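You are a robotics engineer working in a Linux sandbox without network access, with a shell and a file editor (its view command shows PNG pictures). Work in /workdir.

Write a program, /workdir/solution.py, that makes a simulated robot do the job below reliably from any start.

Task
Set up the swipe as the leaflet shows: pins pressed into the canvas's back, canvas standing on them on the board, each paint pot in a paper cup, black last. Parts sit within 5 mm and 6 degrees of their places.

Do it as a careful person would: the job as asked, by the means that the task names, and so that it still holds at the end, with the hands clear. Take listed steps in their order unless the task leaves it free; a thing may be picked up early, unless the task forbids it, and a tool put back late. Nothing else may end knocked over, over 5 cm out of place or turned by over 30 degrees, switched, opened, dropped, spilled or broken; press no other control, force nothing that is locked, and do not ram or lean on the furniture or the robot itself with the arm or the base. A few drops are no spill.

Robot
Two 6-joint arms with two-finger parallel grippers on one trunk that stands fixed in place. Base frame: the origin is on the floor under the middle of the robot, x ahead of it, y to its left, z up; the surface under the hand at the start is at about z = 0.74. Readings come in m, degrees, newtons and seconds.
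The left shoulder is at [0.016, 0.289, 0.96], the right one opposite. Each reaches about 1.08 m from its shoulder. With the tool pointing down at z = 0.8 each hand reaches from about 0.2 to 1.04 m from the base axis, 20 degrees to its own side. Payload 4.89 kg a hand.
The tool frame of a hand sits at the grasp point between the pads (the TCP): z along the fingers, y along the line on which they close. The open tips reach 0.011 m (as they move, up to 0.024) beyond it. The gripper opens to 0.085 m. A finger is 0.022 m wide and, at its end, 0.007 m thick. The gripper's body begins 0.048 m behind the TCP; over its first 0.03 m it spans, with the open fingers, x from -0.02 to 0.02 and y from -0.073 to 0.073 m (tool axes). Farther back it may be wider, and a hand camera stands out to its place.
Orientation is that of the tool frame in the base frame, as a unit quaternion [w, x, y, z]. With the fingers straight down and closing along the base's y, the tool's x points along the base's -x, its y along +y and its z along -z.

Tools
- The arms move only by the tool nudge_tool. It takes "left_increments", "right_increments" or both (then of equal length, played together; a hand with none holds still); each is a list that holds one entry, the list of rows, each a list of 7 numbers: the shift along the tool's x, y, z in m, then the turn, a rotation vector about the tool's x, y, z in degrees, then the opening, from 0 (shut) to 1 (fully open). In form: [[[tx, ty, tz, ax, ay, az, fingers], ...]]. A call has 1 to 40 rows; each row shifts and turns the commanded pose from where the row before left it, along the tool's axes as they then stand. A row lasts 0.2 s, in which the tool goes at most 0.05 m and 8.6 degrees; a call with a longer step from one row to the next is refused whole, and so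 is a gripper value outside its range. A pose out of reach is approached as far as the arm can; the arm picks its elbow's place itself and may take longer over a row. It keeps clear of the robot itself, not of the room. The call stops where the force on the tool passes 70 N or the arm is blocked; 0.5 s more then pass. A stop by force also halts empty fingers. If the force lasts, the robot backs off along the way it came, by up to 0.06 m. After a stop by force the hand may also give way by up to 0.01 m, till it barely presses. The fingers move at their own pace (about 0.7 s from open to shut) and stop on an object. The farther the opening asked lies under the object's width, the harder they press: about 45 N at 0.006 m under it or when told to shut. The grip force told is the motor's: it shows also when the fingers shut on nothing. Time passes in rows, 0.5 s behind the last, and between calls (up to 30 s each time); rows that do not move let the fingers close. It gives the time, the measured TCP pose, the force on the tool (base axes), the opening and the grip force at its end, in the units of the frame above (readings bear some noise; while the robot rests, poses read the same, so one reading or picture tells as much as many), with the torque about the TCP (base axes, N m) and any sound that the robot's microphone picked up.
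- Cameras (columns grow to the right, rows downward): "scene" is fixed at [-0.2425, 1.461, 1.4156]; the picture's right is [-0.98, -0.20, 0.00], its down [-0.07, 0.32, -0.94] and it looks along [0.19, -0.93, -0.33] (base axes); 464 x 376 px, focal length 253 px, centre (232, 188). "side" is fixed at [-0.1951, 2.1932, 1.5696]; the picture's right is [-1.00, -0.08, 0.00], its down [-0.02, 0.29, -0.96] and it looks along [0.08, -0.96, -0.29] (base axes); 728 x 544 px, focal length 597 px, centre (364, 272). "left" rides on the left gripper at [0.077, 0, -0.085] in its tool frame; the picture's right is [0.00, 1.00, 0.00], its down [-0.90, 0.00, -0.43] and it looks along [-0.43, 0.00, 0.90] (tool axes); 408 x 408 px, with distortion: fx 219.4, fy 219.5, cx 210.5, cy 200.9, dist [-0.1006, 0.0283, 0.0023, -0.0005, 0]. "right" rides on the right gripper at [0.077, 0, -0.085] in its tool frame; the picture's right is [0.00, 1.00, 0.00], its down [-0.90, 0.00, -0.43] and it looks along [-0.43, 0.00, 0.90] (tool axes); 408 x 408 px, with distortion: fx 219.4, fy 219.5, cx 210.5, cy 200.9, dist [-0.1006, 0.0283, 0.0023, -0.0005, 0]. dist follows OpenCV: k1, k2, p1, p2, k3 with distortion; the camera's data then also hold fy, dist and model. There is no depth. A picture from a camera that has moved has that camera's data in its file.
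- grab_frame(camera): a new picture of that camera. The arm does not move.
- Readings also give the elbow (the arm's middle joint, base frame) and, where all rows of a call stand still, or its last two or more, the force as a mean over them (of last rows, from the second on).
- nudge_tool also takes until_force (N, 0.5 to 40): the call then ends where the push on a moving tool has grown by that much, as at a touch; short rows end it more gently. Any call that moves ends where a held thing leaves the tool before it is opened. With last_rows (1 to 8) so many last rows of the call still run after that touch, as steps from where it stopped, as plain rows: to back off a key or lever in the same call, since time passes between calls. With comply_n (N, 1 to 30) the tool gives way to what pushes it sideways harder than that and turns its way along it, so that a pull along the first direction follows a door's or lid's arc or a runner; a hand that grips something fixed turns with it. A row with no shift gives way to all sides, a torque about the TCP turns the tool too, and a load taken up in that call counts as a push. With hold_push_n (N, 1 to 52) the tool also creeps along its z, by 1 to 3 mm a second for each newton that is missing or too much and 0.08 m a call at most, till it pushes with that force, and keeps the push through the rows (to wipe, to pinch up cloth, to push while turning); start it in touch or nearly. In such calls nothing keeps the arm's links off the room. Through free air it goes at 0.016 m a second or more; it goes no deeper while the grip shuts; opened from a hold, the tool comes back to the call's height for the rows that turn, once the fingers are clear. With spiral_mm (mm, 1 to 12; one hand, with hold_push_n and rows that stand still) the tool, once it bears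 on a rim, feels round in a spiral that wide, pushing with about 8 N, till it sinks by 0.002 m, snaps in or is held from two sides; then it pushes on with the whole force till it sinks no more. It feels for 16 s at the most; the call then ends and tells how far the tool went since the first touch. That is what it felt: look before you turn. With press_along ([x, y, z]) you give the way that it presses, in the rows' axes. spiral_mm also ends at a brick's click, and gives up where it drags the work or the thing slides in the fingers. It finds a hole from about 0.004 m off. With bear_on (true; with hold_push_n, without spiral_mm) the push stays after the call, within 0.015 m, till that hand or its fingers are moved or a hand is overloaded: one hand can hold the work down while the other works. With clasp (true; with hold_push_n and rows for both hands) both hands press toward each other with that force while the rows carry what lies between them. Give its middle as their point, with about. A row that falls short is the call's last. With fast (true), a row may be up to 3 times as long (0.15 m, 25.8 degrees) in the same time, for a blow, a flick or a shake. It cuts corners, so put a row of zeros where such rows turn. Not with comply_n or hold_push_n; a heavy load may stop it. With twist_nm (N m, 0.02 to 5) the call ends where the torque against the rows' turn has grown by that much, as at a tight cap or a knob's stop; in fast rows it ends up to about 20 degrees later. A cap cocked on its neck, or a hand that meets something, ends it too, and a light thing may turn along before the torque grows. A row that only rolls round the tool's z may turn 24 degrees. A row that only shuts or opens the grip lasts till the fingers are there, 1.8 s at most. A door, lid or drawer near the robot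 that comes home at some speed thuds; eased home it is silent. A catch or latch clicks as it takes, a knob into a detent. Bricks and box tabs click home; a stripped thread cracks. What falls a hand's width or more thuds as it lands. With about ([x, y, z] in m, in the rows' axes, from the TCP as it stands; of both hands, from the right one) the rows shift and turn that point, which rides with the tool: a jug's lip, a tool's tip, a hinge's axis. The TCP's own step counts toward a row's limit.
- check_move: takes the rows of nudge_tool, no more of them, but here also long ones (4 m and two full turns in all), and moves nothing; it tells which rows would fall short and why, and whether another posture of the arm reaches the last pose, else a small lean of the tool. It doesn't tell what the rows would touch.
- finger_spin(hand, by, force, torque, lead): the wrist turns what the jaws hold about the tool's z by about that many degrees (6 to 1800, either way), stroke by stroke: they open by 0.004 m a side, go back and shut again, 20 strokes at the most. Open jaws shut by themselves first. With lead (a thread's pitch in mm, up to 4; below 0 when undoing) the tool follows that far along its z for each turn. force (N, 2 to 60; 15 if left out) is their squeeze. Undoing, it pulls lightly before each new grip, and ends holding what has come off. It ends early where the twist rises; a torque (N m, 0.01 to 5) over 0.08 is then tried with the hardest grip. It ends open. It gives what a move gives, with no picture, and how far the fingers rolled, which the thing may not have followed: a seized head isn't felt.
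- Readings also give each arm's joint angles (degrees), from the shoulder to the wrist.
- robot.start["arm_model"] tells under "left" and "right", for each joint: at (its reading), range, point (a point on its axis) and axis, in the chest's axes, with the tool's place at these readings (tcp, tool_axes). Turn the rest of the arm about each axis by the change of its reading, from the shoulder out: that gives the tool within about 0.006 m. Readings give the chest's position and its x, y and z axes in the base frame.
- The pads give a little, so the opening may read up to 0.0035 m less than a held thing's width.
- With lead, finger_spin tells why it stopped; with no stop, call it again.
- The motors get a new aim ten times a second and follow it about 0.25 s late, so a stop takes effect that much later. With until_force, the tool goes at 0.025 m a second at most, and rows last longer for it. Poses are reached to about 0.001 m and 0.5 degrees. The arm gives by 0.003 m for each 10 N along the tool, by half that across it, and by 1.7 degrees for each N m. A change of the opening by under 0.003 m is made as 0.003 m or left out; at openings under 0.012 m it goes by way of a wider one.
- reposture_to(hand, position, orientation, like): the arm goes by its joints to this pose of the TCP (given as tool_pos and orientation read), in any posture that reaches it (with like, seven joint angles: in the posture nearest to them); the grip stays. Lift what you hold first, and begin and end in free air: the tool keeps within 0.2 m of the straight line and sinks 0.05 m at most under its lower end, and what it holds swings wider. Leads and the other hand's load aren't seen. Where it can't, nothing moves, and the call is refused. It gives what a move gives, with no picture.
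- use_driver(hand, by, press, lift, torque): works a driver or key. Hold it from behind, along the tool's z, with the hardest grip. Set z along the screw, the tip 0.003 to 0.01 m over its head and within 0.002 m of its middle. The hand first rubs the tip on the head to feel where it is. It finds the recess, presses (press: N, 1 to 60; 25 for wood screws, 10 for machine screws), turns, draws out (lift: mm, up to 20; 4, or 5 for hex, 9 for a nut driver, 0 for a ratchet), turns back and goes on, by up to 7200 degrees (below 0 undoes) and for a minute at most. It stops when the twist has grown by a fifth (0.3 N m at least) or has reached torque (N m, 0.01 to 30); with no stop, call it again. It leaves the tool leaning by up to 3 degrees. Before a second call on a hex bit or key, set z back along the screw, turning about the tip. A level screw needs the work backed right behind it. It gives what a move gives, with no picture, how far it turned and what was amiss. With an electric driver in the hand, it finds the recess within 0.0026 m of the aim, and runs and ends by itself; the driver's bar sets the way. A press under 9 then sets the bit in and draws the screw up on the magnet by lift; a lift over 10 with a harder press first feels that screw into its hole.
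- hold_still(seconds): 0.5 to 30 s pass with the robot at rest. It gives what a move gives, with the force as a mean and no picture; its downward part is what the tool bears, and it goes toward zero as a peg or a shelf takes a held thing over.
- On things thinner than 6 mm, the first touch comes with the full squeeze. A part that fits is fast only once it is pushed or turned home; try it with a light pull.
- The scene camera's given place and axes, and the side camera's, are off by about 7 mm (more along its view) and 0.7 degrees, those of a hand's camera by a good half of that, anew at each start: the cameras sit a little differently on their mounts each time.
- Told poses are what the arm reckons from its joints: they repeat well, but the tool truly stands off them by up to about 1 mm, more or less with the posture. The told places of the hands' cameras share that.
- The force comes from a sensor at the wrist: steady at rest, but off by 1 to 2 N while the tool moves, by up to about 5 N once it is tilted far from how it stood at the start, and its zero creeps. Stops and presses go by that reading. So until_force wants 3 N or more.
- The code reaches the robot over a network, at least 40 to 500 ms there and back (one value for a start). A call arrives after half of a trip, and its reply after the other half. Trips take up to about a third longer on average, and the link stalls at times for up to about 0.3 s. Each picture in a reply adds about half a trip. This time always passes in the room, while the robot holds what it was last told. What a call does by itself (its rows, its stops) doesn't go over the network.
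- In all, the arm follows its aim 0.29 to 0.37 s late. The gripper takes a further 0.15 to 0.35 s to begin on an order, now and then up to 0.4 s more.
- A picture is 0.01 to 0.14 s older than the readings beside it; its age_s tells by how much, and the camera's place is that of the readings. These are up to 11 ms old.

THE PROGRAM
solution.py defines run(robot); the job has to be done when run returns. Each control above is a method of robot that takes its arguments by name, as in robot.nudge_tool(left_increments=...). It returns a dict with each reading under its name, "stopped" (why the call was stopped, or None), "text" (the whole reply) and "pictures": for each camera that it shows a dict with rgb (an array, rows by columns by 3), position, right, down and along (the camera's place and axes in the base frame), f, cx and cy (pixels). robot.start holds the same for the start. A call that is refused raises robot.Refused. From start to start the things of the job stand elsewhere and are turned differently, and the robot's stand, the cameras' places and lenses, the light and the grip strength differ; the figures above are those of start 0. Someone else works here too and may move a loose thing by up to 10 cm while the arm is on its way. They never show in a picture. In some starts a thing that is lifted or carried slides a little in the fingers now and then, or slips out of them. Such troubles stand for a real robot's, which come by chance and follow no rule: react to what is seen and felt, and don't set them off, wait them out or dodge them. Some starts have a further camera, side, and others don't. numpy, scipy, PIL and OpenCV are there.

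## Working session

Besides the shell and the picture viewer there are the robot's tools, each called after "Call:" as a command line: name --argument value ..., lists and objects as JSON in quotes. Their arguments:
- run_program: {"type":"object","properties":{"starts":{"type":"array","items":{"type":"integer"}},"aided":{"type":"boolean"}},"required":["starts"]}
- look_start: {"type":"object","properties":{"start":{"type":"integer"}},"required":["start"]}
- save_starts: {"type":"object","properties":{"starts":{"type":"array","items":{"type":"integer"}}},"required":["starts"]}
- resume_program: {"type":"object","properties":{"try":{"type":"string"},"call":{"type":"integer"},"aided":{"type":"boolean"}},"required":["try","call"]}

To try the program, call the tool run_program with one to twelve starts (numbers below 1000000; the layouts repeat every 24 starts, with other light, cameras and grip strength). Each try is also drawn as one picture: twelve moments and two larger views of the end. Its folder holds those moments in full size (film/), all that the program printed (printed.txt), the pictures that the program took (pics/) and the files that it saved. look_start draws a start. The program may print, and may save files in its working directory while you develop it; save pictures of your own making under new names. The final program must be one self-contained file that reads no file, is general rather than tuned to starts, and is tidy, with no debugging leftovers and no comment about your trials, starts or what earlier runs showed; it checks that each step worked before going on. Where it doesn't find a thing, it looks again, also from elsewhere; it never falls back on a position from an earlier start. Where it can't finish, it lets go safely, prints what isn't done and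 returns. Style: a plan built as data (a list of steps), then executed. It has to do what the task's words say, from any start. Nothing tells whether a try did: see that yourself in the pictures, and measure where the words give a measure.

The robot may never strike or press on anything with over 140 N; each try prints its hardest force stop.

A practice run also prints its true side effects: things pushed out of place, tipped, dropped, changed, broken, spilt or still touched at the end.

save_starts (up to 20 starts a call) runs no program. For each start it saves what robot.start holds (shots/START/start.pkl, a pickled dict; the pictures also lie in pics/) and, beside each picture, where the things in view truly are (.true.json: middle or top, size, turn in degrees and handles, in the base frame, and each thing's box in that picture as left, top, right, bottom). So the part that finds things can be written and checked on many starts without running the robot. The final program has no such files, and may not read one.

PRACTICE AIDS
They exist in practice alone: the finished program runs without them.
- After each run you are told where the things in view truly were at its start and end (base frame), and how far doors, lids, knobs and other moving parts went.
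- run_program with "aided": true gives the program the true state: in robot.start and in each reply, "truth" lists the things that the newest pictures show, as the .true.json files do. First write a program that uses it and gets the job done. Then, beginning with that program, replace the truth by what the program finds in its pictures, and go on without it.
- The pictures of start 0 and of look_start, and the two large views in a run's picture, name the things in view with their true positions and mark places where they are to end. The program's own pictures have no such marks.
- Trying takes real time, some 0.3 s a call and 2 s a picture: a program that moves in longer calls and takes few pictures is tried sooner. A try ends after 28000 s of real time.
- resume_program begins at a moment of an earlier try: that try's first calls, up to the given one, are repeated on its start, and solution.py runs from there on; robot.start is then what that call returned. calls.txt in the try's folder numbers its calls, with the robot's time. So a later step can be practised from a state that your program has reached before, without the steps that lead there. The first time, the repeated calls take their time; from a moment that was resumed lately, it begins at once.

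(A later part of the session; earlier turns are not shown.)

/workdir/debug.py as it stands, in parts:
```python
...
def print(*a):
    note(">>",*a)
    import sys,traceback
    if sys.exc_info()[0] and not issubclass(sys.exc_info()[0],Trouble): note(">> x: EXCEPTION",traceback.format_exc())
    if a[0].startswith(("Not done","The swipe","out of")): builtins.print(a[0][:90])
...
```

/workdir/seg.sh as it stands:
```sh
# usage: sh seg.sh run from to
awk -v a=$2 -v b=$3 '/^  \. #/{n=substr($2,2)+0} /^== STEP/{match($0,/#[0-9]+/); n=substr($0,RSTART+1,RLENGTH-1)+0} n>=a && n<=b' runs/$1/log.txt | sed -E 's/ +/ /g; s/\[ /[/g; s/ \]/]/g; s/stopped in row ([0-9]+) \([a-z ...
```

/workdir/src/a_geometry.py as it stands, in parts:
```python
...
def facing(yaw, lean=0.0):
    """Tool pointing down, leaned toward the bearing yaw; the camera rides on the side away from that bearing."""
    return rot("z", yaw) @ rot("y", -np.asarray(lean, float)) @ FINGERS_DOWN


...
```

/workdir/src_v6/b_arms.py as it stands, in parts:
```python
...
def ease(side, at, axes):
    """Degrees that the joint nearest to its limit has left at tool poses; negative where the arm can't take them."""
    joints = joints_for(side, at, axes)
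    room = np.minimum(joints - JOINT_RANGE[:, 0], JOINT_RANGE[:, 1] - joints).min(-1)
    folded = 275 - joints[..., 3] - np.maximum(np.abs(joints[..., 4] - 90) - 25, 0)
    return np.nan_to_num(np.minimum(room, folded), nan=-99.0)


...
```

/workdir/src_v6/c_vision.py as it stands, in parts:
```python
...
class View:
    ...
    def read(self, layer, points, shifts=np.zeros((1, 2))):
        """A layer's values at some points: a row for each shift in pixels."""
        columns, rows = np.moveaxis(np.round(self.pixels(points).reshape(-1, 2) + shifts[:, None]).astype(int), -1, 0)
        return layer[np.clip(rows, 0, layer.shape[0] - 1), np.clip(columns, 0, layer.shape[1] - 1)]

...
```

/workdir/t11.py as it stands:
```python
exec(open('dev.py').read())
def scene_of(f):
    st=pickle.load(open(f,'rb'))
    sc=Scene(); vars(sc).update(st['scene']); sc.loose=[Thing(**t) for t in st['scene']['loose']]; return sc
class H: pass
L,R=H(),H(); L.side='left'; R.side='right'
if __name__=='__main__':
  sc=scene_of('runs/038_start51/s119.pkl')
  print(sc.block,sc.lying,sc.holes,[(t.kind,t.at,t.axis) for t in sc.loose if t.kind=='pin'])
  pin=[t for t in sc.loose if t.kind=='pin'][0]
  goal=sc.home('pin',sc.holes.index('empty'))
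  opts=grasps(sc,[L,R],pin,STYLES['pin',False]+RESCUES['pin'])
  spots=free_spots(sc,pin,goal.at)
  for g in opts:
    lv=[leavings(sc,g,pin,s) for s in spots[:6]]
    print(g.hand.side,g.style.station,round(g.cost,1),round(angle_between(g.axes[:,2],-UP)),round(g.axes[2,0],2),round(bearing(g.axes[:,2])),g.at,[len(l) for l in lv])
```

```bash
cd /workdir && cat > t13.py <<'EOF'
exec(open('t11.py').read())
sc=scene_of('runs/043_start88/s350.pkl')
print([(t.kind,t.colour,t.at) for t in sc.loose])
for lean in (30,40,45,50,55,60,65,70,75,80,85,90):
  row=[]
  for sign in (1,-1):
   for z in (0.76,0.82,0.90):
    best=0
    for d in np.arange(0.95,1.3,0.002):
        yaws=np.arange(0,360,5.)
        ax=facing(yaws,sign*lean)
        e=ease('right',np.tile([0.06+d,-0.42,z],(len(yaws),1)),ax)
        if (e>1).any(): best=d; by=yaws[e.argmax()]
    row.append((round(best,3),by))
  print(lean,row)
EOF
python t13.py
```

```text
[0.7866 0.3645 6.09  ] [ 0.8142  0.235  -3.7106] ['pin', 'empty', 'pin', 'pin'] [('pin', array([0.989 , 0.3849, 0.74  ]), array([0., 0., 1.]))]
left 0.015 2.3 15 -0.26 0 [0.9859 0.3849 0.7728] [1, 5, 6, 5, 3, 1]
left 0.015 2.3 10 -0.17 0 [0.987  0.3849 0.7723] [0, 0, 0, 0, 0, 0]
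left 0.015 2.3 15 0.26 -30 [0.9863 0.3864 0.7728] [0, 0, 0, 0, 0, 0]
left 0.015 2.3 20 -0.34 -10 [0.9847 0.3856 0.7731] [3, 10, 9, 8, 4, 1]
left 0.015 2.4 10 0.17 -30 [0.9873 0.3858 0.7723] [0, 0, 0, 0, 0, 0]
left 0.015 2.4 20 0.34 -40 [0.9857 0.3876 0.7731] [0, 0, 0, 0, 0, 0]
left 0.015 2.5 25 -0.42 -10 [0.9835 0.3858 0.7731] [4, 11, 10, 10, 4, 2]
left 0.015 2.5 25 0.42 -40 [0.9847 0.3884 0.7731] [0, 0, 0, 0, 0, 0]
left 0.015 2.6 30 -0.5 -30 [0.9831 0.3883 0.773 ] [5, 12, 11, 11, 5, 3]
left 0.015 2.6 30 0.5 -40 [0.9838 0.3892 0.773 ] [0, 0, 0, 0, 0, 0]
left 0.015 2.8 5 -0.09 0 [0.9881 0.3849 0.7716] [0, 0, 0, 0, 0, 0]
left 0.025 2.8 15 -0.26 0 [0.9859 0.3849 0.7825] [2, 6, 5, 5, 3, 1]
left 0.025 2.8 15 0.26 -30 [0.9863 0.3864 0.7825] [0, 0, 0, 0, 0, 0]
left 0.025 2.8 10 -0.17 0 [0.9871 0.3849 0.782 ] [0, 0, 0, 0, 0, 0]
left 0.025 2.8 20 -0.34 0 [0.9848 0.3849 0.7828] [3, 8, 8, 7, 3, 1]
left 0.015 2.8 35 -0.57 -30 [0.982  0.3889 0.7727] [6, 12, 12, 12, 8, 3]
left 0.015 2.9 5 0.09 -20 [0.9881 0.3852 0.7716] [0, 0, 0, 0, 0, 0]
left 0.015 2.9 35 0.57 -40 [0.9828 0.39   0.7727] [0, 0, 0, 0, 0, 0]
left 0.025 2.9 10 0.17 -30 [0.9873 0.3858 0.782 ] [0, 0, 0, 0, 0, 0]
left 0.025 2.9 20 0.34 -40 [0.9857 0.3876 0.7828] [0, 0, 0, 0, 0, 0]
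left 0.025 3.0 25 -0.42 -10 [0.9836 0.3858 0.7829] [4, 11, 8, 9, 4, 2]
left 0.025 3.0 25 0.42 -40 [0.9848 0.3883 0.7829] [0, 0, 0, 0, 0, 0]
left 0.015 3.1 40 -0.64 -30 [0.981  0.3895 0.7722] [6, 12, 12, 12, 9, 4]
left 0.015 3.1 40 0.64 50 [0.983  0.3778 0.7722] [5, 9, 8, 8, 7, 2]
left 0.025 3.1 30 -0.5 -20 [0.9827 0.3871 0.7828] [5, 12, 12, 12, 5, 3]
left 0.025 3.1 30 0.5 -40 [0.9839 0.3891 0.7828] [0, 0, 0, 0, 0, 0]
left 0.017 3.3 15 -0.26 0 [0.986  0.3849 0.7742] [1, 5, 6, 5, 3, 1]
left 0.022 3.3 15 -0.26 0 [0.9865 0.3849 0.7776] [1, 6, 6, 5, 3, 1]
left 0.017 3.3 10 -0.17 0 [0.9871 0.3849 0.7737] [0, 0, 0, 0, 0, 0]
left 0.022 3.3 10 -0.17 0 [0.9874 0.3849 0.7771] [0, 0, 0, 0, 0, 0]
left 0.017 3.3 15 0.26 -30 [0.9864 0.3863 0.7742] [0, 0, 0, 0, 0, 0]
left 0.022 3.3 15 0.26 -30 [0.9868 0.3861 0.7776] [0, 0, 0, 0, 0, 0]
left 0.017 3.3 20 -0.34 0 [0.9849 0.3849 0.7745] [3, 10, 8, 7, 4, 1]
left 0.022 3.3 20 -0.34 0 [0.9854 0.3849 0.7779] [3, 10, 7, 7, 4, 1]
left 0.025 3.3 35 -0.57 -30 [0.9821 0.3888 0.7825] [6, 12, 12, 12, 9, 3]
left 0.025 3.4 35 0.57 -40 [0.9829 0.3899 0.7825] [0, 0, 0, 0, 0, 0]
left 0.025 3.4 5 -0.09 0 [0.9881 0.3849 0.7813] [0, 0, 0, 0, 0, 0]
left 0.017 3.4 10 0.17 -30 [0.9874 0.3858 0.7737] [0, 0, 0, 0, 0, 0]
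left 0.022 3.4 10 0.17 -30 [0.9876 0.3856 0.7771] [0, 0, 0, 0, 0, 0]
left 0.017 3.4 20 0.34 -40 [0.9858 0.3875 0.7745] [0, 0, 0, 0, 0, 0]
left 0.022 3.4 20 0.34 -40 [0.9863 0.3871 0.7779] [0, 0, 0, 0, 0, 0]
left 0.015 3.4 45 -0.71 -30 [0.9801 0.39   0.7716] [6, 12, 12, 12, 10, 4]
left 0.015 3.4 45 0.71 50 [0.9824 0.377  0.7716] [5, 9, 9, 9, 10, 3]
left 0.022 3.5 25 -0.42 -10 [0.9844 0.3857 0.7781] [4, 11, 8, 9, 4, 1]
left 0.017 3.5 25 -0.42 -10 [0.9838 0.3858 0.7746] [4, 11, 9, 9, 4, 2]
left 0.025 3.5 5 0.09 -20 [0.9881 0.3852 0.7813] [0, 0, 0, 0, 0, 0]
left 0.017 3.5 25 0.42 -40 [0.9849 0.3882 0.7746] [0, 0, 0, 0, 0, 0]
left 0.022 3.5 25 0.42 -40 [0.9854 0.3878 0.7781] [0, 0, 0, 0, 0, 0]
left 0.025 3.6 40 -0.64 -30 [0.9811 0.3894 0.7821] [6, 12, 12, 12, 9, 3]
left 0.025 3.6 40 0.64 50 [0.9832 0.378  0.7821] [5, 9, 8, 8, 7, 2]
left 0.022 3.6 30 -0.5 -30 [0.9841 0.3877 0.7781] [5, 12, 12, 11, 5, 3]
left 0.017 3.6 30 -0.5 -30 [0.9833 0.3881 0.7745] [5, 12, 10, 10, 5, 3]
left 0.017 3.6 30 0.5 -40 [0.984  0.389  0.7745] [0, 0, 0, 0, 0, 0]
left 0.022 3.6 30 0.5 -40 [0.9846 0.3885 0.7781] [0, 0, 0, 0, 0, 0]
left 0.017 3.8 5 -0.09 0 [0.9881 0.3849 0.773 ] [0, 0, 0, 0, 0, 0]
left 0.015 3.8 50 0.77 -40 [0.9804 0.392  0.7707] [7, 11, 11, 11, 11, 5]
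left 0.022 3.8 5 -0.09 0 [0.9882 0.3849 0.7764] [0, 0, 0, 0, 0, 0]
left 0.022 3.8 35 -0.57 -30 [0.9831 0.3882 0.7779] [6, 12, 12, 12, 7, 3]
left 0.017 3.8 35 -0.57 -30 [0.9823 0.3887 0.7742] [6, 12, 12, 12, 9, 3]
left 0.022 3.9 35 0.57 -40 [0.9838 0.3892 0.7779] [0, 0, 0, 0, 0, 0]
left 0.017 3.9 35 0.57 -40 [0.9831 0.3898 0.7742] [0, 0, 0, 0, 0, 0]
left 0.017 3.9 5 0.09 -20 [0.9882 0.3852 0.773 ] [0, 0, 0, 0, 0, 0]
left 0.025 3.9 45 -0.71 -30 [0.9802 0.3899 0.7814] [6, 12, 12, 12, 10, 3]
left 0.022 3.9 5 0.09 -20 [0.9883 0.3851 0.7764] [0, 0, 0, 0, 0, 0]
left 0.025 3.9 45 0.71 50 [0.9825 0.3771 0.7814] [5, 10, 10, 9, 10, 3]
left 0.022 4.1 40 -0.64 -30 [0.9822 0.3887 0.7775] [6, 12, 12, 12, 8, 4]
left 0.017 4.1 40 -0.64 -30 [0.9813 0.3893 0.7738] [6, 12, 12, 12, 9, 3]
left 0.022 4.1 40 0.64 50 [0.984  0.3789 0.7775] [5, 9, 8, 8, 8, 2]
left 0.017 4.1 40 0.64 50 [0.9833 0.3781 0.7738] [5, 9, 8, 8, 8, 2]
left 0.015 4.2 55 0.82 -30 [0.9787 0.3908 0.7696] [7, 12, 12, 11, 11, 5]
left 0.025 4.2 50 -0.77 -30 [0.9794 0.3904 0.7805] [7, 12, 12, 12, 12, 4]
left 0.025 4.3 50 0.77 -40 [0.9805 0.3919 0.7805] [7, 11, 11, 11, 11, 4]
left 0.022 4.4 45 -0.71 -30 [0.9814 0.3892 0.777 ] [6, 12, 12, 12, 8, 4]
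left 0.017 4.4 45 -0.71 -30 [0.9804 0.3898 0.7731] [6, 12, 12, 12, 10, 4]
left 0.022 4.4 45 0.71 50 [0.9834 0.3782 0.777 ] [5, 10, 10, 9, 9, 2]
left 0.017 4.4 45 0.71 50 [0.9826 0.3773 0.7731] [5, 9, 10, 9, 10, 3]
left 0.025 4.7 55 0.82 -40 [0.98   0.3924 0.7795] [7, 12, 12, 11, 11, 4]
left 0.022 4.7 50 -0.77 -30 [0.9808 0.3896 0.7762] [7, 12, 12, 12, 9, 4]
left 0.022 4.8 50 0.77 -40 [0.9817 0.3909 0.7762] [7, 11, 11, 11, 9, 4]
left 0.017 4.8 50 0.77 -40 [0.9808 0.3917 0.7723] [7, 11, 11, 11, 11, 4]
left 0.022 5.2 55 0.82 -40 [0.9813 0.3913 0.7753] [7, 12, 12, 11, 11, 4]
left 0.017 5.2 55 0.82 -40 [0.9802 0.3922 0.7713] [7, 12, 12, 11, 11, 4]
[('pot', 'green', array([ 1.1191, -0.2177,  0.816 ])), ('pot', 'black', array([ 0.9317, -0.3684,  0.816 ])), ('pot', 'teal', array([ 0.942 , -0.2167,  0.816 ])), ('pot', 'violet', array([ 0.8436, -0.4305,  0.816 ])), ('pot', 'magenta', array([ 0.8113, -0.2894,  0.816 ]))]
30 [(np.float64(1.03), np.float64(0.0)), (np.float64(1.03), np.float64(0.0)), (np.float64(1.024), np.float64(0.0)), (np.float64(1.028), np.float64(185.0)), (np.float64(1.03), np.float64(185.0)), (np.float64(1.024), np.float64(185.0))]
40 [(np.float64(1.052), np.float64(5.0)), (np.float64(1.054), np.float64(0.0)), (np.float64(1.052), np.float64(0.0)), (np.float64(1.052), np.float64(185.0)), (np.float64(1.054), np.float64(185.0)), (np.float64(1.052), np.float64(185.0))]
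45 [(np.float64(1.058), np.float64(5.0)), (np.float64(1.064), np.float64(0.0)), (np.float64(1.064), np.float64(0.0)), (np.float64(1.058), np.float64(190.0)), (np.float64(1.064), np.float64(185.0)), (np.float64(1.064), np.float64(185.0))]
50 [(np.float64(1.064), np.float64(5.0)), (np.float64(1.07), np.float64(5.0)), (np.float64(1.072), np.float64(0.0)), (np.float64(1.062), np.float64(190.0)), (np.float64(1.07), np.float64(190.0)), (np.float64(1.07), np.float64(190.0))]
55 [(np.float64(1.066), np.float64(5.0)), (np.float64(1.074), np.float64(0.0)), (np.float64(1.078), np.float64(0.0)), (np.float64(1.064), np.float64(190.0)), (np.float64(1.074), np.float64(190.0)), (np.float64(1.078), np.float64(190.0))]
60 [(np.float64(1.066), np.float64(0.0)), (np.float64(1.076), np.float64(0.0)), (np.float64(1.082), np.float64(0.0)), (np.float64(1.064), np.float64(190.0)), (np.float64(1.074), np.float64(190.0)), (np.float64(1.08), np.float64(190.0))]
65 [(np.float64(1.062), np.float64(0.0)), (np.float64(1.074), np.float64(0.0)), (np.float64(1.084), np.float64(0.0)), (np.float64(1.058), np.float64(195.0)), (np.float64(1.07), np.float64(195.0)), (np.float64(1.078), np.float64(195.0))]
70 [(np.float64(1.058), np.float64(0.0)), (np.float64(1.07), np.float64(0.0)), (np.float64(1.082), np.float64(0.0)), (np.float64(1.052), np.float64(195.0)), (np.float64(1.064), np.float64(195.0)), (np.float64(1.076), np.float64(195.0))]
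75 [(np.float64(1.048), np.float64(0.0)), (np.float64(1.064), np.float64(0.0)), (np.float64(1.078), np.float64(0.0)), (np.float64(1.036), np.float64(200.0)), (np.float64(1.052), np.float64(200.0)), (np.float64(1.064), np.float64(200.0))]
80 [(np.float64(1.038), np.float64(0.0)), (np.float64(1.056), np.float64(0.0)), (np.float64(1.07), np.float64(0.0)), (np.float64(1.006), np.float64(210.0)), (np.float64(1.022), np.float64(210.0)), (np.float64(1.038), np.float64(210.0))]
85 [(np.float64(1.024), np.float64(0.0)), (np.float64(1.044), np.float64(0.0)), (np.float64(1.062), np.float64(0.0)), (0, np.float64(0.0)), (0, np.float64(0.0)), (0, np.float64(0.0))]
90 [(np.float64(1.004), np.float64(0.0)), (np.float64(1.03), np.float64(0.0)), (np.float64(1.05), np.float64(0.0)), (0, np.float64(0.0)), (0, np.float64(0.0)), (0, np.float64(0.0))]
```

```bash
cd /workdir && cat src/g_steps.py | sed -n 345,710p; cat src/h_plan.py
```

```text
            hand.press(BLOCK_FORCE, 8, bear_on=True)
            yield
        finally:
            hand.play([(hand.at + UP * 0.06, axes)], 0.01)
            hand.at, hand.axes = hand.measured()
            hand.shift(-axes[:, 2] * 0.05)
            self.rest(hand)

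    def draw_pin(self, pin, grasp, at, axes, force):
        """Pulls a pin out of the block, which the other hand holds down in the given pose."""
        exact, z = self.hover(pin, grasp)
        note("   draw", bearing(grasp.axes[:, 2]), at, bearing(axes[:, 2]), force)
        with self.block_held(self.other(grasp.hand), at, axes):
            self.grip(exact, z, grasp)
            if not grasp.hand.pull(force, PIN_LENGTH - PIN_BODY + 0.002):
                self.let_go()
                raise Trouble("the pin doesn't come out of the block")

    def press_pin(self):
        scene = self.scene
        self.search(self.left, self.take_in_left, lambda: scene.lying is not None and scene.block is not None
                    and sum(pin.score > 0.75 * self.wary for pin in scene.stock("pin")) >= scene.holes.count("empty"))
        if scene.lying is None:
            raise Trouble("the canvas is not found")
        if "unknown" in scene.holes:
            return
        k = max((k for k, state in enumerate(scene.holes) if state == "empty"), key=lambda k: apart(scene.home("pin", k).at, SHOULDER))
        self.fetch(scene.home("pin", k))
        hand, (at, axes) = self.holder, self.aim_pin(k)
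        hand.arrive(at + UP * 0.003, axes)
        snapped = hand.press(PIN_FORCE, spiral_mm=5)
        depth, scene.holes[k] = at[2] - hand.at[2], "unknown"
        note("   pressed", snapped, (hand.at - at) * 1000, hand.reply["time_s"], hand.reply["stopped"])
        if not snapped and (depth < PIN_LENGTH - PIN_BODY or apart(hand.at, at) > 0.004):
            hand.shift(UP * (max(depth, 0) + 0.012), 0.005)
            raise Trouble("the pin doesn't go in")
        self.fast[k] = snapped
        self.let_go()

    def push_pin_home(self):
        """Presses with the tips of the shut fingers on a pin that stands in its hole and has not snapped in."""
        scene, k = self.scene, self.fast.index(False)
        self.look_at_holes()
        hand, head = self.use(self.left), scene.home("pin", k).at
        axes = facing(*lattice(np.arange(0, 360, 15), np.arange(0, 21, 5)).T)
        places = head - axes[:, :, 2] * tip_reach(0)
        costs = pose_costs(scene.prisms(), hand, places + UP * 0.005, axes, 0, HOVER) + 50 * (1 + axes[:, 2, 2])
        at, axes = places[costs.argmin()], axes[costs.argmin()]
        hand.opening = 0.0
        self.move_over(hand, at + UP * 0.025, axes)
        hand.arrive(at + UP * 0.02, axes, 0.001)
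        touched = hand.feel(-UP * 0.025, 4, 0.003)
        note("   touched", touched, (hand.measured()[0] - at) * 1000)
        snapped = touched and hand.press(PIN_FORCE + 4, 10)
        note("   pushed", snapped, (hand.measured()[0] - at) * 1000, hand.reply["text"][-200:])
        self.fast[k] = snapped or touched and hand.at[2] < at[2] + 0.0015
        hand.shift(UP * HOVER, 0.015)

    def aim_pin(self, k):
        """Gives the tool's pose in which the held pin's needle is at the mouth of a hole."""
        scene = self.scene
        for _ in range(4):
            goal = scene.home("pin", k)
            at, axes = self.placing(goal)
            view = self.carry(at + UP * (PIN_LENGTH - PIN_BODY + 0.012), axes)
            pin, hole = self.in_hand(), see_hole(view, goal.at, 0.008)
            note("   hole", hole, goal.at)
            if self.slid:
                raise Trouble("the pin has slid in the fingers")
            if hole is None:
                self.look_at_holes(self.holder)
                if scene.holes[k] != "empty":
                    raise Trouble("the hole isn't free")
            elif angle_between(pin.axis, -UP) < 4:
                return view.tool_at + hole - (pin.at + pin.axis * PIN_LENGTH), view.tool_axes
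        raise Trouble("the pin can't be aimed at its hole")

    # ------------------------------------------------------------ canvas

    def hold_canvas(self, hand, at, axes):
        """Notes where the canvas is in a hand; its z points out of its back."""
        tool_at, tool_axes = hand.measured()
        self.canvas_grip[hand] = (at - tool_at) @ tool_axes, tool_axes.T @ axes
        corners = np.vstack([lattice(*[[-1, 1]] * 3) * CANVAS_BOX, at_height(HOLES, CANVAS_BOX[2] + PIN_BODY)])
        hand.load = self.canvas_grip[hand][0] + corners @ self.canvas_grip[hand][1].T

    def release_canvas(self, hand, gap):
        hand.fingers(gap)
        del self.canvas_grip[hand]
        hand.load = np.zeros((0, 3))

    def canvas_pose(self, hand):
        if hand.gap < hand.opening + 0.004:
            self.release_canvas(hand, 0.05)
            raise Trouble("the canvas has slipped out")
        (at, axes), (offset, turn) = hand.measured(), self.canvas_grip[hand]
        return at + axes @ offset, axes @ turn

    def tool_for_canvas(self, hand, at, axes):
        offset, turn = self.canvas_grip[hand]
        return at - axes @ turn.T @ offset, axes @ turn.T

    def grip_canvas(self, hand, width, at, axes):
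        hand.fingers(width - 0.012)
        if abs(hand.gap - width + 0.002) > 0.003:
            hand.fingers(width + 0.025)
            raise Trouble("the fingers missed the canvas")
        self.hold_canvas(hand, at, axes)

    def lift_canvas(self):
        """The left hand takes the canvas by a long bar and holds it out with that bar on the far side."""
        hand, scene = self.use(self.left), self.scene
        frame, style, options = scene.lying, Style(0, 0.005, CANVAS_BAR + 0.015, 0, CANVAS_BAR), []
        middle = at_height(frame, TABLE + CANVAS_BOX[2])
        for bar, half, lean in itertools.product((-1, 1), (0, 180), (-20, -10, 0, 10, 20)):
            axes, turn = facing(frame[2] + half, lean), rot("z", -90 * bar - frame[2])
            at = grip_place(Thing("bar", at_height(placed(frame, [0, bar * (CANVAS_HALF[1] - CANVAS_BAR / 2)]), CANVAS_BACK - 0.006), UP), style, axes)
            out = HANDOVER + turn @ (at - middle), turn @ axes
            cost = pose_costs(scene.prisms(), hand, at[None], axes[None], style.opening, 0.1)[0]
            cost += pose_costs(scene.prisms(), hand, out[0][None], out[1][None], style.opening, HOVER)[0] + abs(lean) / 20
            options.append((cost, at, axes, out))
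        cost, at, axes, out = min(options, key=lambda option: option[0])
        if not np.isfinite(cost):
            raise Trouble("there is no way to take the canvas")
        hand.opening = style.opening
        self.move_over(hand, at + UP * 0.06, axes)
        seen, share = fit_slab(hand.look(), CANVAS_BOX, frame, CANVAS_BACK, 0.003)
        note("   canvas hover", seen - frame, share, cost)
        if share < 0.45 or apart(seen, frame) > 0.004:
            raise Trouble("the canvas is no longer where it was")
        hand.arrive(at + UP * 0.025, axes, 0.001)
        if not hand.sink_to(at[2]):
            raise Trouble("the fingers met something on their way to the canvas")
        self.grip_canvas(hand, CANVAS_BAR, middle, rot("z", frame[2]))
        scene.lying = None
        hand.shift(UP * 0.02, 0.01)
        hand.travel(*out, HANDOVER[2] - CANVAS_BOX[2] - 0.005, upright=True)

    def edge_grip(self, at, axes, roll):
        """The right hand's pose on the near long edge of the canvas."""
        ahead = axes[:, 1] * np.sign(axes[0, 1])
        normal = axes[:, 2] * np.sign(axes[2, 2]) * roll
        return at + ahead * (CANVAS_BITE - CANVAS_HALF[1] - tip_reach(CANVAS_THICK)), np.column_stack([np.cross(normal, ahead), normal, ahead])

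    def grip_edge(self, at, axes, roll):
        """The right hand, from just before the canvas's near edge, slides onto it and shuts."""
        hand, (grip, level) = self.right, self.edge_grip(at, axes, roll)
        ahead = heading(bearing(level[:, 2])) * 0.04
        hand.go(grip - ahead, level)
        hand.arrive(grip - ahead, level, 0.0015)
        if hand.feel(ahead, 5):
            hand.shift(-ahead)
            raise Trouble("the fingers met the canvas's edge")
        self.grip_canvas(hand, CANVAS_THICK, at, axes)

    def hand_canvas_over(self):
        left, right = self.left, self.right
        at, axes = self.canvas_pose(left)
        grip, level = self.edge_grip(at, axes, 1)
        right.opening = 0.055
        if apart(right.at, grip) > 0.15:
            right.travel(grip + [-0.09, -0.22, 0.1], level, OVERHEAD)
        right.go(grip + [-0.09, 0, 0.05], level)
        seen = fit_box(right.look(), CANVAS_BOX, at, axes, leeway([0.004, 0.002, 0.004], [1, 6, 1], axes), 0.012)
        note("   handover", (seen[0] - at) * 1000, turn_of(seen[1] @ axes.T), seen[2])
        self.grip_edge(*(seen[:2] if seen[2] > 0.5 else (at, axes)), 1)
        self.release_canvas(left, CANVAS_BAR + 0.015)
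        left.shift(UP * 0.07, 0.02)
        left.travel(RESTS["left"], facing(0), left.at[2] - 0.03)

    def retake_canvas(self):
        """The right hand takes the canvas that stands on its pins."""
        hand, (at, axes) = self.use(self.right), self.canvas_on_toes(self.scene.standing, rot("x", 180))
        grip, level = self.edge_grip(at, axes, -1)
        hand.opening = 0.05
        self.move_over(hand, grip - heading(bearing(level[:, 2])) * 0.05, level)
        self.grip_edge(at, axes, -1)
        self.scene.standing = None
        hand.shift(UP * 0.015, 0.01)

    def turn_canvas_over(self):
        rolls = [(TURNOVER, facing(0, 90) @ rot("z", roll)) for roll in (90, 45, 0, -45, -90)]
        self.right.follow([rolls[0], None, *rolls[1:]])

    def canvas_on_toes(self, frame, like):
        """The canvas's pose in a frame on the board, face up and tipped forward onto its far pins, the way round that is like some axes."""
        toe = np.array([0, HOLES[-1, 1] + OUTLINES["pin"][0, 1], -CANVAS_BOX[2] - PIN_BODY])
        tipped = rot("z", frame[2]) @ rot("x", -CANVAS_TILT)
        at = at_height(placed(frame, toe[:2]), SPOT_FLOOR) - tipped @ toe
        return at, max((tipped @ rot(axis, 180) for axis in "xy"), key=lambda flipped: np.trace(flipped.T @ like))

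    def tool_over_spots(self):
        return self.tool_for_canvas(self.right, *self.canvas_on_toes(self.scene.board, self.canvas_pose(self.right)[1]))

    def watch_board(self, yaw=0.0):
        if not self.canvas_grip:
            self.use(self.left)
        return self.overlook(self.left, placed(self.scene.board, [0, 0.02]), 0.38, yaw, 4)

    def set_canvas_down(self):
        hand, scene = self.right, self.scene
        at, axes = self.tool_over_spots()
        hand.follow([(at_height(at, max(hand.at[2], at[2] + 0.015)), axes), None, (at + UP * 0.015, axes)], 0.03)
        for _ in range(4):
            view = self.watch_board()
            if not scene.confirm_board(view):
                hand.shift(UP * 0.04)
                self.find_board(self.left)
                view = self.watch_board()
            at, axes = self.canvas_pose(hand)
            seen = fit_box(view, CANVAS_BOX, at, axes, leeway([0.006, 0.006, 0.0007], [0.5, 0.5, 4], axes), 0.015)
            note("   canvas in hand", (seen[0] - at) * 1000, turn_of(seen[1] @ axes.T), seen[2])
            if seen[2] < 0.5:
                raise Trouble("the canvas is not seen in the fingers")
            self.hold_canvas(hand, *seen[:2])
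            at, axes = self.tool_over_spots()
            moved = apart(hand.measured()[0], at) + 0.15 * np.radians(np.linalg.norm(turn_of(axes @ hand.measured()[1].T)))
            hand.arrive(at + UP * 0.012, axes)
            if moved < 0.006:
                break
        hand.feel(-UP * 0.018, 4, 0.002)
        note("   canvas down", (hand.measured()[0] - at) * 1000)
        self.release_canvas(hand, 0.05)
        scene.standing = scene.board.copy()
        hand.shift(-heading(bearing(axes[:, 2])) * 0.05, 0.01)
        hand.shift(UP * 0.1)

    def look_at_canvas(self):
        """Sees where the canvas is, unless a hand holds it."""
        scene = self.scene
        self.canvas_placed = False
        if self.canvas_grip or scene.standing is None:
            return self.look_at_holes()
        for yaw in (0, -50):
            view = self.watch_board(yaw)
            if not scene.confirm_board(view):
                self.find_board(self.left)
            frame, share = fit_slab(view, CANVAS_BOX, scene.standing, CANVAS_FACE, 0.01)
            note("   standing", frame, scene.board, share)
            if share < 0.55:
                frame = see_slab(view, "pale", CANVAS_BOX, CANVAS_FACE, scene.standing, 0.15)
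            if frame is not None:
                scene.standing = np.array([*frame[:2], scene.board[2] + wrap(frame[2] - scene.board[2], 180)])
                self.canvas_placed = apart(placed(scene.standing, HOLES), placed(scene.board, HOLES)).max() < 0.004
                return
        scene.standing = None
        raise Trouble("the canvas is not seen on the board")

    def stand_canvas(self):
        scene = self.scene
        if not self.canvas_grip and scene.standing is not None:
            self.retake_canvas()
        if not self.canvas_grip:
            self.search(self.left, self.take_in_left, lambda: scene.lying is not None)
            if scene.lying is None:
                raise Trouble("the canvas is not found")
            self.lift_canvas()
        if self.left in self.canvas_grip:
            self.hand_canvas_over()
        if self.canvas_pose(self.right)[1][2, 2] > 0:
            self.turn_canvas_over()
        self.set_canvas_down()

    # ------------------------------------------------------------ cups and pots

    def look_at_well(self, k):
        """Looks at the rack till it is plain what a well holds."""
        scene = self.scene
        for yaw, lean in ((0, 0), next(self.angles), next(self.angles)):
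            well = scene.home("cup", k).at
            hand = self.hand_near(well)
            view = self.overlook(hand, well, 0.3, yaw, lean + 8)
            if k in scene.note_rack(view):
                scene.note_cups_and_pots(view, well, 0.2)
                return
            if not scene.confirm_board(view):
                self.find_board(hand)
            elif any(not cup.upright and apart(cup.middle, well) < 0.045 for cup in scene.note_cups_and_pots(view, well, 0.1, ["cup"])):
                scene.wells[k] = "empty" if scene.wells[k] == "unknown" else scene.wells[k]
                return
        raise Trouble("it can't be seen what the well holds")

    def fill_well(self, kind, k):
        """Puts a cup into a well, or the pot that the leaflet shows into the cup there."""
        scene, before = self.scene, "empty" if kind == "cup" else "cup"
        if scene.wells[k] == before:
            self.search(self.right, self.take_in_right, lambda: not scene.missing("cup") and not scene.missing("pot"))
        if scene.wells[k] != before:
            return
        self.reviewed = False
        self.fetch(scene.home(kind, k))
        hand, (at, axes) = self.holder, self.placing(scene.home(kind, k))
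        view = self.carry(at + UP * RISES[kind], axes)
        if not scene.confirm_board(view) and angle_between(view.pose()[1][:, 2], -UP) < 50:
            self.find_board(hand)
            at, axes = self.placing(scene.home(kind, k))
            self.carry(at + UP * RISES[kind], axes)
        at, axes = self.placing(scene.home(kind, k))
        hand.arrive(at + UP * 0.065, axes, 0.001)
        hand.feel(-UP * (0.067 if kind == "cup" else 0.075), 4)
        note("   down", (hand.measured()[0] - at) * 1000)
        if kind == "pot" and 0.0015 < hand.measured()[0][2] - at[2] < 0.015:
            hand.feel(-UP * 0.015, 9)
            note("   down again", (hand.measured()[0] - at) * 1000)
        if hand.measured()[0][2] > at[2] + (0.005 if kind == "cup" else 0.015):
            raise Trouble(f"the {kind} doesn't go into its place")
        scene.wells[k] = "unknown"
        self.let_go()

    # ------------------------------------------------------------ at the end, and after a trouble

    def review(self):
        """Looks the whole set-up over once more."""
        self.use(self.left)
        self.look_at_canvas()
        unseen = set(range(len(WELLS))) - set(self.scene.note_rack(self.overlook(self.left, self.scene.home("cup", 2).at, 0.36, 0, 8)))
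        for k in unseen:
            self.look_at_well(k)
        self.reviewed = True

    def put_aside(self):
        """Leaves the held thing in a free place, as it rests best, or else as it is held."""
        hand, thing = self.holder, self.in_hand()
        spots = free_spots(self.scene, thing, thing.at)
        for spot in spots:
            options = leavings(self.scene, self.grasp_now(), thing, spot)
            if options:
                return self.lay_down(min(options, key=lambda option: option[0])[1])
        self.carry(spots[0] + UP * 0.1, hand.axes)
        hand.feel(-UP * 0.1, 4)
        self.lost.append(spots[0])
        return self.let_go()

    def recover(self):
        """Leaves the hands clear of the table, and empty but for the canvas."""
        self.wary = True
        for _ in range(3):
            try:
                if self.held:
                    self.check_hold()
                    self.put_aside()
                for hand in self.hands:
                    if hand not in self.canvas_grip and hand.at[2] < OVERHEAD:
                        hand.shift(UP * HOVER, 0.015)
                return
            except Trouble as trouble:
                print(f"Getting clear: {trouble}")

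    def give_up(self):
        """Sets the canvas down if a hand still holds it, and takes the hands away."""
        with suppress(Trouble):
            for hand in list(self.canvas_grip):
                hand.feel(UP * (TABLE - hand.at[2]), 5)
                self.release_canvas(hand, 0.05)
                hand.follow([(hand.at - 0.05 * hand.axes[:, 2] + UP * rise, hand.axes) for rise in (0, 0.1)], 0.015)
            self.clear_hands()

    def clear_hands(self):
        for hand in self.hands:
            self.rest(hand)

    def hands_clear(self):
        return all(np.linalg.norm(hand.at - RESTS[hand.side]) < 0.02 for hand in self.hands)


# ---------------------------------------------------------------- the plan

@dataclass
class Step:
    """What is to be so, the actions that do it and then look at the result, and the test whether it is so."""
    name: str
    actions: list
    done: object
    tries: int = 8


def make_plan(job):
    scene = job.scene
    plan = [Step(f"{hand.side} camera tuned on the board", [partial(job.tune_camera, hand)], partial(job.tuned.count, hand), 3)
            for hand in (job.right, job.left)]
    plan += [Step(f"pin {n} pressed into the canvas", [job.press_pin, job.look_at_holes], lambda n=n: scene.holes.count("pin") >= n)
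             for n in range(1, len(HOLES) + 1)]
    plan += [Step("pins pushed home", [job.push_pin_home], lambda: all(job.fast))]
    plan += [Step("canvas standing on the board", [job.stand_canvas, job.look_at_canvas], lambda: job.canvas_placed)]
    plan += [Step(f"cup {k + 1} in the rack", [partial(job.fill_well, "cup", k), partial(job.look_at_well, k)],
                  lambda k=k: scene.wells[k] in ("cup", "pot")) for k in range(len(WELLS))]
    plan += [Step(f"{colour} pot in its cup", [partial(job.fill_well, "pot", k), partial(job.look_at_well, k)],
                  lambda k=k: scene.wells[k] == "pot") for k, colour in enumerate(LEAFLET_ORDER)]
    return plan + [Step("set-up looked over", [job.review], lambda: job.reviewed), Step("hands clear", [job.clear_hands], job.hands_clear)]


def run(robot):
    job = Job(robot)
    plan, tries = make_plan(job), Counter()
    while step := next((step for step in plan if not step.done()), None):
        if tries[step.name] == step.tries:
            job.give_up()
            print("Not done:", "; ".join(step.name for step in plan if not step.done()))
            return
        tries[step.name] += 1
        checkpoint(job, step)
        for action in step.actions:
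            try:
                action()
            except (Trouble, robot.Refused, ValueError, IndexError) as trouble:
                print(f"{step.name}: {trouble}")
                job.recover()
    print("The swipe is set up.")
```

```bash
cd /workdir && sh seg.sh 043_start88 18 85 170 | grep -v "look v"
```

```text
 . #19 65.8 l [0.7774 0.0079 0.9214] e[-0.3 -0.2 -0.2] F[-1.1 0.1 -0.1] g0.0853 0.0 
 mount left [0.0004 -0.0042 0.0012 -0.2403 -0.4688 0.6145] [0.8004 0.0108 -90.2784] 0.24399518901573042
 rack {2: 'empty', 4: 'empty', 1: 'empty', 0: 'empty', 3: 'empty'}
== STEP pin 1 pressed into the canvas #20 real 67 cpu 5
 . #21 70.8 l [0.7498 0.1559 1.0671] e[0.3 0.5 -0.1] F[0.3 0.4 0.2] g0.0853 0.1 
 slab warm [0.8472 0.4005 -0.2727] 0.87 1.0
 . #23 78.6 l [0.7469 0.4293 0.884] e[0.5 0.1 0.1] F[-0.2 -0.3 -0.2] g0.0853 0.0 
 plan pin [0.726 0.442 0.7502] [-0.4626 -0.8823 0.0872] 0.84
 ('left', 0.038, 4.0, 50) None
 . #25 86.1 l [0.7297 0.4487 0.8059] e[0.3 0.3 0.6] F[-0.1 -0.8 -0.1] g0.0381 0.0 
 hover pin [0.0422 0.3087 0.] 0.2987443149631813 0.97 0.8
 . #27 88.6 l [0.7296 0.4485 0.805] e[0.5 0.1 0.3] F[-0.7 -1.4 0.] g0.0381 0.0 
 . #28 91.6 l [0.7297 0.4488 0.7654] e[0.6 0.4 0.4] F[0.1 -0.2 -0.7] g0.0381 0.1 
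 . #29 93.4 l [0.7297 0.4488 0.7655] e[0.6 0.4 0.5] F[0.2 0. -0.4] g0.0197 20.1 
 . #30 98.9 l [0.9628 0.2557 0.8241] e[0.4 -0.8 -0.] F[-0.8 -0.1 0.4] g0.0197 20.7 
 TRUTH pin prior-true [5.1 0. -5.1] tilt 0 15 seen-true [5.1 0. -5.1] 0
 tight [-0.1235 -0.0847 -0.4957] 0.72 0.73 0.0197 20.7
 hole [0.9773 0.2636 0.762] [0.977 0.263 0.793]
 . #32 102.3 l [0.9637 0.2566 0.8255] e[0.4 -0.4 0.1] F[-0.9 0.2 0.9] g0.0197 20.8 
 TRUTH pin prior-true [2.4 0.2 -3.3] tilt 0 8 seen-true [2.4 0.2 -3.3] 0
 tight [0.1161 0.1042 0.0814] 0.76 0.8 0.0197 20.8
 hole [0.9772 0.2641 0.762] [0.977 0.263 0.793]
 . #34 104.7 l [0.9621 0.2571 0.817] e[0.5 -0.3 0.6] F[0.2 -0.4 0.8] g0.0197 20.7 
 . #35 122.7 l [0.9579 0.253 0.8076] e[-3.7 -4.4 -8.8] F[-0.5 -2.8 6.3] g0.0197 20.0 the left tool went since the first touch: [-0.0041, -0.0041, -0.0063]
 pressed False [-4.0581 -4.0359 -5.9195] 122.7 None
 . #36 125.1 l [0.9579 0.2548 0.8211] e[0. 1.8 -4.4] F[-0.2 -0.6 -0.3] g0.0197 19.2 
>> pin 1 pressed into the canvas: the pin doesn't go in
 TRUTH pin prior-true [8.1 -0.2 -2.] tilt 3 22 seen-true [8.1 -0.2 -2.] 3
 tight [-0.4487 -0.0418 -0.6346] 0.42 0.33 0.0197 19.2
 . #38 133.6 l [0.9897 0.2161 0.7885] e[0. 1.5 -4.4] F[-0.6 -1.9 0.5] g0.0197 19.4 
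 TRUTH pin prior-true [7.3 0.5 -0.7] tilt 95 75 seen-true [7.3 0.5 -0.7] 95
 tight [0.2793 0.0529 0.3447] 0.37 0.02 0.0197 19.4
 . #40 136.9 l [0.9896 0.2163 0.7729] e[-0.1 1.7 8.6] F[-0.9 -1. 1.] g0.0197 19.8 @8 the force on the too
 . #41 138.6 l [0.9896 0.2162 0.773] e[0. -0.1 0.1] F[-1.3 -1.1 0.3] g0.0303 0.0 
 . #42 140.9 l [0.9896 0.2162 0.8131] e[0. -0.1 0.2] F[-0.6 -1.1 -0.2] g0.0303 0.0 
 . #43 143.0 l [0.9894 0.2162 0.8536] e[-0.2 -0.1 0.7] F[-1. -1.5 -0.6] g0.0303 0.1 
 . #44 150.6 l [0.841 0.2672 0.9709] e[-0.4 -0.3 0.8] F[0.3 -0.3 0.5] g0.0847 0.1 
 holes [0.8395 0.2882 5.1718] ['empty', 'empty', 'empty', 'empty'] [(array([0.9901, 0.4613]), 0.83), (array([0.9887, 0.2114]), 0.79), (array([0.8466, 0.4844]), 0.91), (ar
== STEP pin 1 pressed into the canvas #45 real 173 cpu 10
 . #46 157.2 l [0.7134 0.051 0.8856] e[0.9 -1.2 1.7] F[-0.4 0.6 0.2] g0.0847 0.1 
 plan pin [0.6855 0.067 0.7502] [0.0423 -0.9953 0.0872] 0.9
 ('left', 0.038, 4.0, 50) None
 . #48 163.4 l [0.6856 0.0732 0.8068] e[0.4 -1. 1.5] F[-1.5 -1.2 0.6] g0.0381 0.1 
 hover pin [-0.0191 0.4988 0.] 0.47360788386263486 0.97 0.84
 . #50 166.0 l [0.6858 0.0741 0.805] e[0.9 -1.6 1.2] F[-1.2 -1. 0.7] g0.0381 0.2 
 . #51 169.2 l [0.6852 0.0741 0.7652] e[0.3 -1.6 1.1] F[-1. -1. 0.6] g0.0381 0.1 
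 . #52 171.6 l [0.6852 0.0741 0.7652] e[0.3 -1.6 1.1] F[-1.2 -1.2 0.6] g0.0201 20.1 
 . #53 178.9 l [0.9657 0.2579 0.8234] e[-0.7 -0.1 0.1] F[-0.5 -0.1 1.] g0.0197 20.1 
 TRUTH pin prior-true [6.4 -0.3 -7.7] tilt 0 19 seen-true [6.4 -0.3 -7.7] 0
 tight [0.0572 0.5243 0.0123] 0.57 0.67 0.0197 20.1
 hole [0.9812 0.2647 0.762] [0.9808 0.2639 0.793]
 . #55 181.3 l [0.9658 0.2568 0.8144] e[-0. -0.1 0.2] F[-1.1 -0.1 1.2] g0.0197 20.2 
 . #56 183.0 l [0.9647 0.2568 0.8143] e[-0.5 -0.1 0.1] F[-0.3 0.2 0.7] g0.0197 20.3 
 . #57 192.5 l [0.9595 0.2527 0.785] e[-5.7 -4.2 -29.2] F[-1.3 -0.7 3.] g0.0197 21.1 @3 it sank and bears ag the left tool went since the first touch: [-0.0047, -0.0039, 
 pressed False [-5.6822 -4.1031 -26.3388] 192.5 @3 it sank and bears again, or is held from two sides
 . #58 195.7 l [0.9598 0.2527 0.8219] e[0.3 0. -1.4] F[-0.3 -0.1 0.8] g0.0197 20.3 
>> pin 1 pressed into the canvas: the pin doesn't go in
 TRUTH pin prior-true [24.8 0.6 -4.5] tilt 10 86 seen-true [24.8 0.6 -4.5] 10
 tight [-0.1896 -0.1198 -0.214] 0.2 -0.07 0.0197 20.3
 . #60 204.1 l [0.9826 0.3784 0.7986] e[0.4 -1. 4.9] F[-0.7 -0.3 11.5] g0.0197 20.8 
 TRUTH pin prior-true [27. 0.7 -5.8] tilt 96 17 seen-true [27. 0.7 -5.8] 96
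 tight [0.0979 -0.2143 0.0671] 0.26 -0.16 0.0197 20.8
 . #62 206.7 l [0.9827 0.3752 0.7937] e[0.8 -5.2 9.8] F[-1.7 -6.7 20.] g0.0197 20.7 
 . #63 208.4 l [0.9821 0.3804 0.7879] e[0.7 -4.3 9.] F[-1.5 -7. 17.3] g0.0197 19.9 
 . #64 210.2 l [0.9819 0.3804 0.7824] e[0.5 -4.3 30.6] F[0.7 0.3 0.5] g0.0197 19.9 @4 the force on the too
 . #65 212.1 l [0.9819 0.3795 0.7828] e[0. -0.9 0.4] F[0.8 0. 0.6] g0.0303 0.1 
 . #66 214.5 l [0.9819 0.3793 0.8228] e[0. -1.1 0.4] F[0.9 0.7 0.1] g0.0303 0.1 
 . #67 216.6 l [0.9818 0.3796 0.8622] e[-0.1 -0.8 -0.2] F[1.4 0.5 -0.3] g0.0303 0.1 
 . #68 220.9 l [0.8445 0.2667 0.9699] e[-0.5 -1. -0.2] F[0.2 -0.4 1.] g0.0853 0.1 
 holes [0.8625 0.2933 6.7927] ['empty', 'empty', 'empty', 'empty'] [(array([0.9899, 0.4613]), 0.84), (array([0.9702, 0.3699]), 0.87), (array([0.9881, 0.2113]), 0.84), (ar
== STEP pin 1 pressed into the canvas #69 real 251 cpu 11
 . #70 227.1 l [0.9861 0.2025 0.8867] e[-0.4 -0.7 0.5] F[-0.9 -0.4 0.2] g0.0853 0.0 
 plan pin [0.9894 0.212 0.7502] [0.0692 -0.9938 0.0872] 0.91
 ('left', 0.038, 5.8, 50) None
 . #72 235.3 l [0.9884 0.2187 0.8052] e[-0.5 -0.5 -0.1] F[-1.4 -0.9 0.9] g0.0377 0.1 
 hover pin [-0.0678 0.2301 0.] 0.5611648626369561 0.95 0.8
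 . #74 239.2 l [0.9889 0.2186 0.7656] e[0. -0.6 0.2] F[-1.4 -1.3 0.2] g0.0377 0.0 
 . #75 241.1 l [0.989 0.2187 0.7658] e[0.1 -0.5 0.4] F[-1.3 -0.7 0.3] g0.0197 18.7 
 . #76 248.4 l [0.9891 0.2657 0.8239] e[-0.6 -0.7 0.8] F[-0.6 0.1 1.8] g0.0197 18.0 
 TRUTH pin prior-true [1. -0.3 -0.8] tilt 0 1 seen-true [1. -0.3 -0.8] 0
 tight [0.1987 0.1014 0.0738] 0.81 0.86 0.0197 18.0
 hole [1.005 0.2738 0.762] [1.0044 0.273 0.793]
 . #78 250.9 l [0.989 0.2665 0.8135] e[-0.8 -0.6 0.1] F[-1. -0.1 1.3] g0.0197 18.5 
 . #79 252.6 l [0.99 0.2666 0.8145] e[-0.1 -0.5 0.3] F[-1.4 0.2 0.6] g0.0197 18.2 
 . #80 254.4 l [0.989 0.2656 0.8143] e[-0.4 -1.4 0.4] F[-1.1 0.5 0.1] g0.0197 18.8 
 . #81 260.0 l [0.99 0.2655 0.7876] e[0.6 -1.5 -26.3] F[-2.2 0.7 3.6] g0.0197 17.8 @3 it sank and bears ag the left tool went since the first touch: [0.0011, -0.0003, -0.
 pressed True [0.7255 -0.967 -23.6488] 260.0 @3 it sank and bears again, or is held from two sides
 . #82 262.1 l [0.9901 0.2655 0.7867] e[0.1 0. -0.9] F[-1.5 -0.3 1.2] g0.0309 0.1 
 . #83 264.5 l [0.9899 0.2661 0.8269] e[-0.1 0.6 -0.7] F[-1.3 0.2 0.6] g0.0309 0.2 
 . #84 270.3 l [0.8681 0.2737 0.9696] e[0.1 0.9 -0.5] F[-0.5 0.1 0.3] g0.0853 0.1 
 holes [0.8635 0.2933 6.7613] ['empty', 'empty', 'pin', 'empty'] [(array([0.99 , 0.4614]), 0.84), (array([0.9703, 0.3701]), 0.86), (array([0.8466, 0.4844]), 0.91), (array
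== STEP pin 2 pressed into the canvas #85 real 308 cpu 13
```

```bash
cd /workdir && cat src/d_things.py | sed -n 1,290p | grep -n "def \|^class " ; sed -n '/^class Thing/,/^def centred/p;/^def see_held_pin/,/^def shows_held_cup/p' src/d_things.py; cat dev.py; sh seg.sh 043_start88 28 85 170 | grep "look v"
```

```text
8:def board_points(frame):
12:def see_board(view, around, reach, filled=()):
27:def tune_mount(sightings, frame):
32:    def errors(state):
46:class Thing:
56:    def upright(self):
60:    def lying(self):
64:    def middle(self):
67:    def rings(self):
71:    def refit(self, view, spread, slack, squash=np.eye(3)):
82:def centred(kind, middle, axis, colour=""):
86:def stances(kind):
92:def see_held_pin(view, pin):
97:def shows_held_cup(view, cup):
104:def pin_blue(view):
109:def overlap(view, mask, thing):
122:def see_pins(view, ground):
145:def fit_box(view, half, at, axes, spread, slack):
149:def fit_slab(view, half, frame, top, slack):
156:def see_hole(view, around, reach):
162:def see_canvas(view, pins, around, reach):
173:def see_slab(view, image, half, top, around, reach, taken=np.zeros((0, 7))):
181:def paint_colour(view, paint, white):
192:def see_pots(view, z, around, reach):
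206:def see_cups(view, z, around, reach):
219:def wall_points(view, thing, stations):
226:class Cues:
229:    def __init__(self, view, standing):
241:    def match(self, thing, shifts=np.zeros((1, 2))):
252:    def settle(self, guess):
268:def see_fallen(cues, kind, ground, around, reach, wells):
class Thing:
    """A pin, cup or pot: the middle of its top, and its axis from there to its needle or foot."""
    kind: str
    at: np.ndarray
    axis: np.ndarray
    colour: str = ""
    score: float = 1.0
    evidence: float = 1.0

    @property
    def upright(self):
        return self.axis[2] < -0.97

    @property
    def lying(self):
        return abs(self.axis[2]) <= 0.97

    @property
    def middle(self):
        return self.at + self.axis * OUTLINES[self.kind][-1, 0] / 2

    def rings(self):
        s, r = OUTLINES[self.kind].T[..., None, None]
        return self.at + (spokes(16) * r + UP * s) @ turn_onto(UP, self.axis).T

    def refit(self, view, spread, slack, squash=np.eye(3)):
        """This thing moved onto a picture's edges; its score is the share of its outline with an edge, its evidence how well they run along it."""
        image, shape = ("red", 1) if self.kind == "pin" else ("tone", 0)
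        edges = partial(round_edges, OUTLINES[self.kind])
        at, axes, share = fit_outline(view, edges, self.at, squash @ turn_onto(UP, self.axis), spread, slack, image, shape)
        points, normals = edges(at, axes, view.eye)
        shown = view.shows(points)
        evidence = edge_votes(view, view.runs, points, normals)[0][0] @ shown / max(shown.sum(), 8)
        return Thing(self.kind, at, unit(axes[:, 2]), self.colour, share, float(evidence))


def centred(kind, middle, axis, colour=""):
def see_held_pin(view, pin):
    """A pin as the camera of the hand that holds it shows it; it may have turned in the fingers."""
    return pin.refit(view, leeway([0.0007, 0.0005, 0.001], [1, 5, 1], view.tool_axes), 0.004)


def shows_held_cup(view, cup):
import glob,json,pickle,time,os
exec(''.join(open(f).read() for f in sorted(glob.glob('/workdir/src/*.py'))))
from tools import sheet,load,pics,truth
np.set_printoptions(precision=4,suppress=True,linewidth=200)
def trace(h): pass
def rundir(run): return glob.glob(f"/workdir/runs/{run:03d}_*" if isinstance(run,int) else f"/workdir/runs/{run}")[0]
def VP(run,n,mount=None):
    f=glob.glob(f'{rundir(run)}/**/v{n:03d}.pkl',recursive=True)[0]
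    d=pickle.load(open(f,'rb')); v=View(d['picture'],d['mount'] if mount is None else mount,d['gap'],d['at'],d['axes']); v.side=d['side']; v.truth=d['truth']; v.number=n; return v
def bgr(v): return np.ascontiguousarray(v.rgb[...,::-1]).astype(np.uint8)
def show(run,ns,cols=3,s=1.2,**k):
    ims=[]
    for n in ns:
        im=bgr(VP(run,n)); cv2.putText(im,f'{run}/{n}',(3,14),0,0.45,(0,0,255),1); ims.append(im)
    sheet(ims,cols=cols,s=s,**k)
def note(*a): pass
def draw(v,things,im=None,s=3,col=(0,255,0)):
    if im is None: im=cv2.resize(bgr(v),None,fx=s,fy=s,interpolation=cv2.INTER_CUBIC)
    for t in things:
        pts=round_edges(OUTLINES[t.kind],t.at,turn_onto(UP,t.axis),v.eye)[0] if isinstance(t,Thing) else np.asarray(t)
        for p in (v.pixels(pts)+0.5)*s-0.5: cv2.circle(im,(int(round(p[0])),int(round(p[1]))),1,col,-1)
    return im
def crop(v,t,half=0.035,size=160,things=None):
    c=v.pixels(t.middle if isinstance(t,Thing) else t); r=half/v.grain(t.middle if isinstance(t,Thing) else t); z=size/2/r
    M=np.array([[z,0,size/2-z*c[0]],[0,z,size/2-z*c[1]]]); im=cv2.warpAffine(bgr(v),M,(size,size),flags=cv2.INTER_CUBIC)
    for x in (things if things is not None else [t]):
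        pts=round_edges(OUTLINES[x.kind],x.at,turn_onto(UP,x.axis),v.eye)[0] if isinstance(x,Thing) else np.asarray(x).reshape(-1,3)
        for p in v.pixels(pts)@M[:,:2].T+M[:,2]: cv2.circle(im,(int(round(p[0])),int(round(p[1]))),1,(0,0,255),-1)
    return im
def VS(n,side):
    st=pickle.load(open(f'/workdir/shots/{n}/start.pkl','rb')); w,x,y,z=st[side+'_orientation']
    return View(st['pictures'][side],np.zeros(6),0.085,np.array(st[side+'_tool_pos']),Rotation.from_quat([x,y,z,w]).as_matrix())
 look v013 left
 look v014 left
 look v015 left
 look v016 left
 look v017 left
 look v018 left
 look v019 left
 look v020 left
 look v021 left
 look v022 left
 look v023 left
 look v024 left
 look v025 left
 look v026 left
 look v027 left
```

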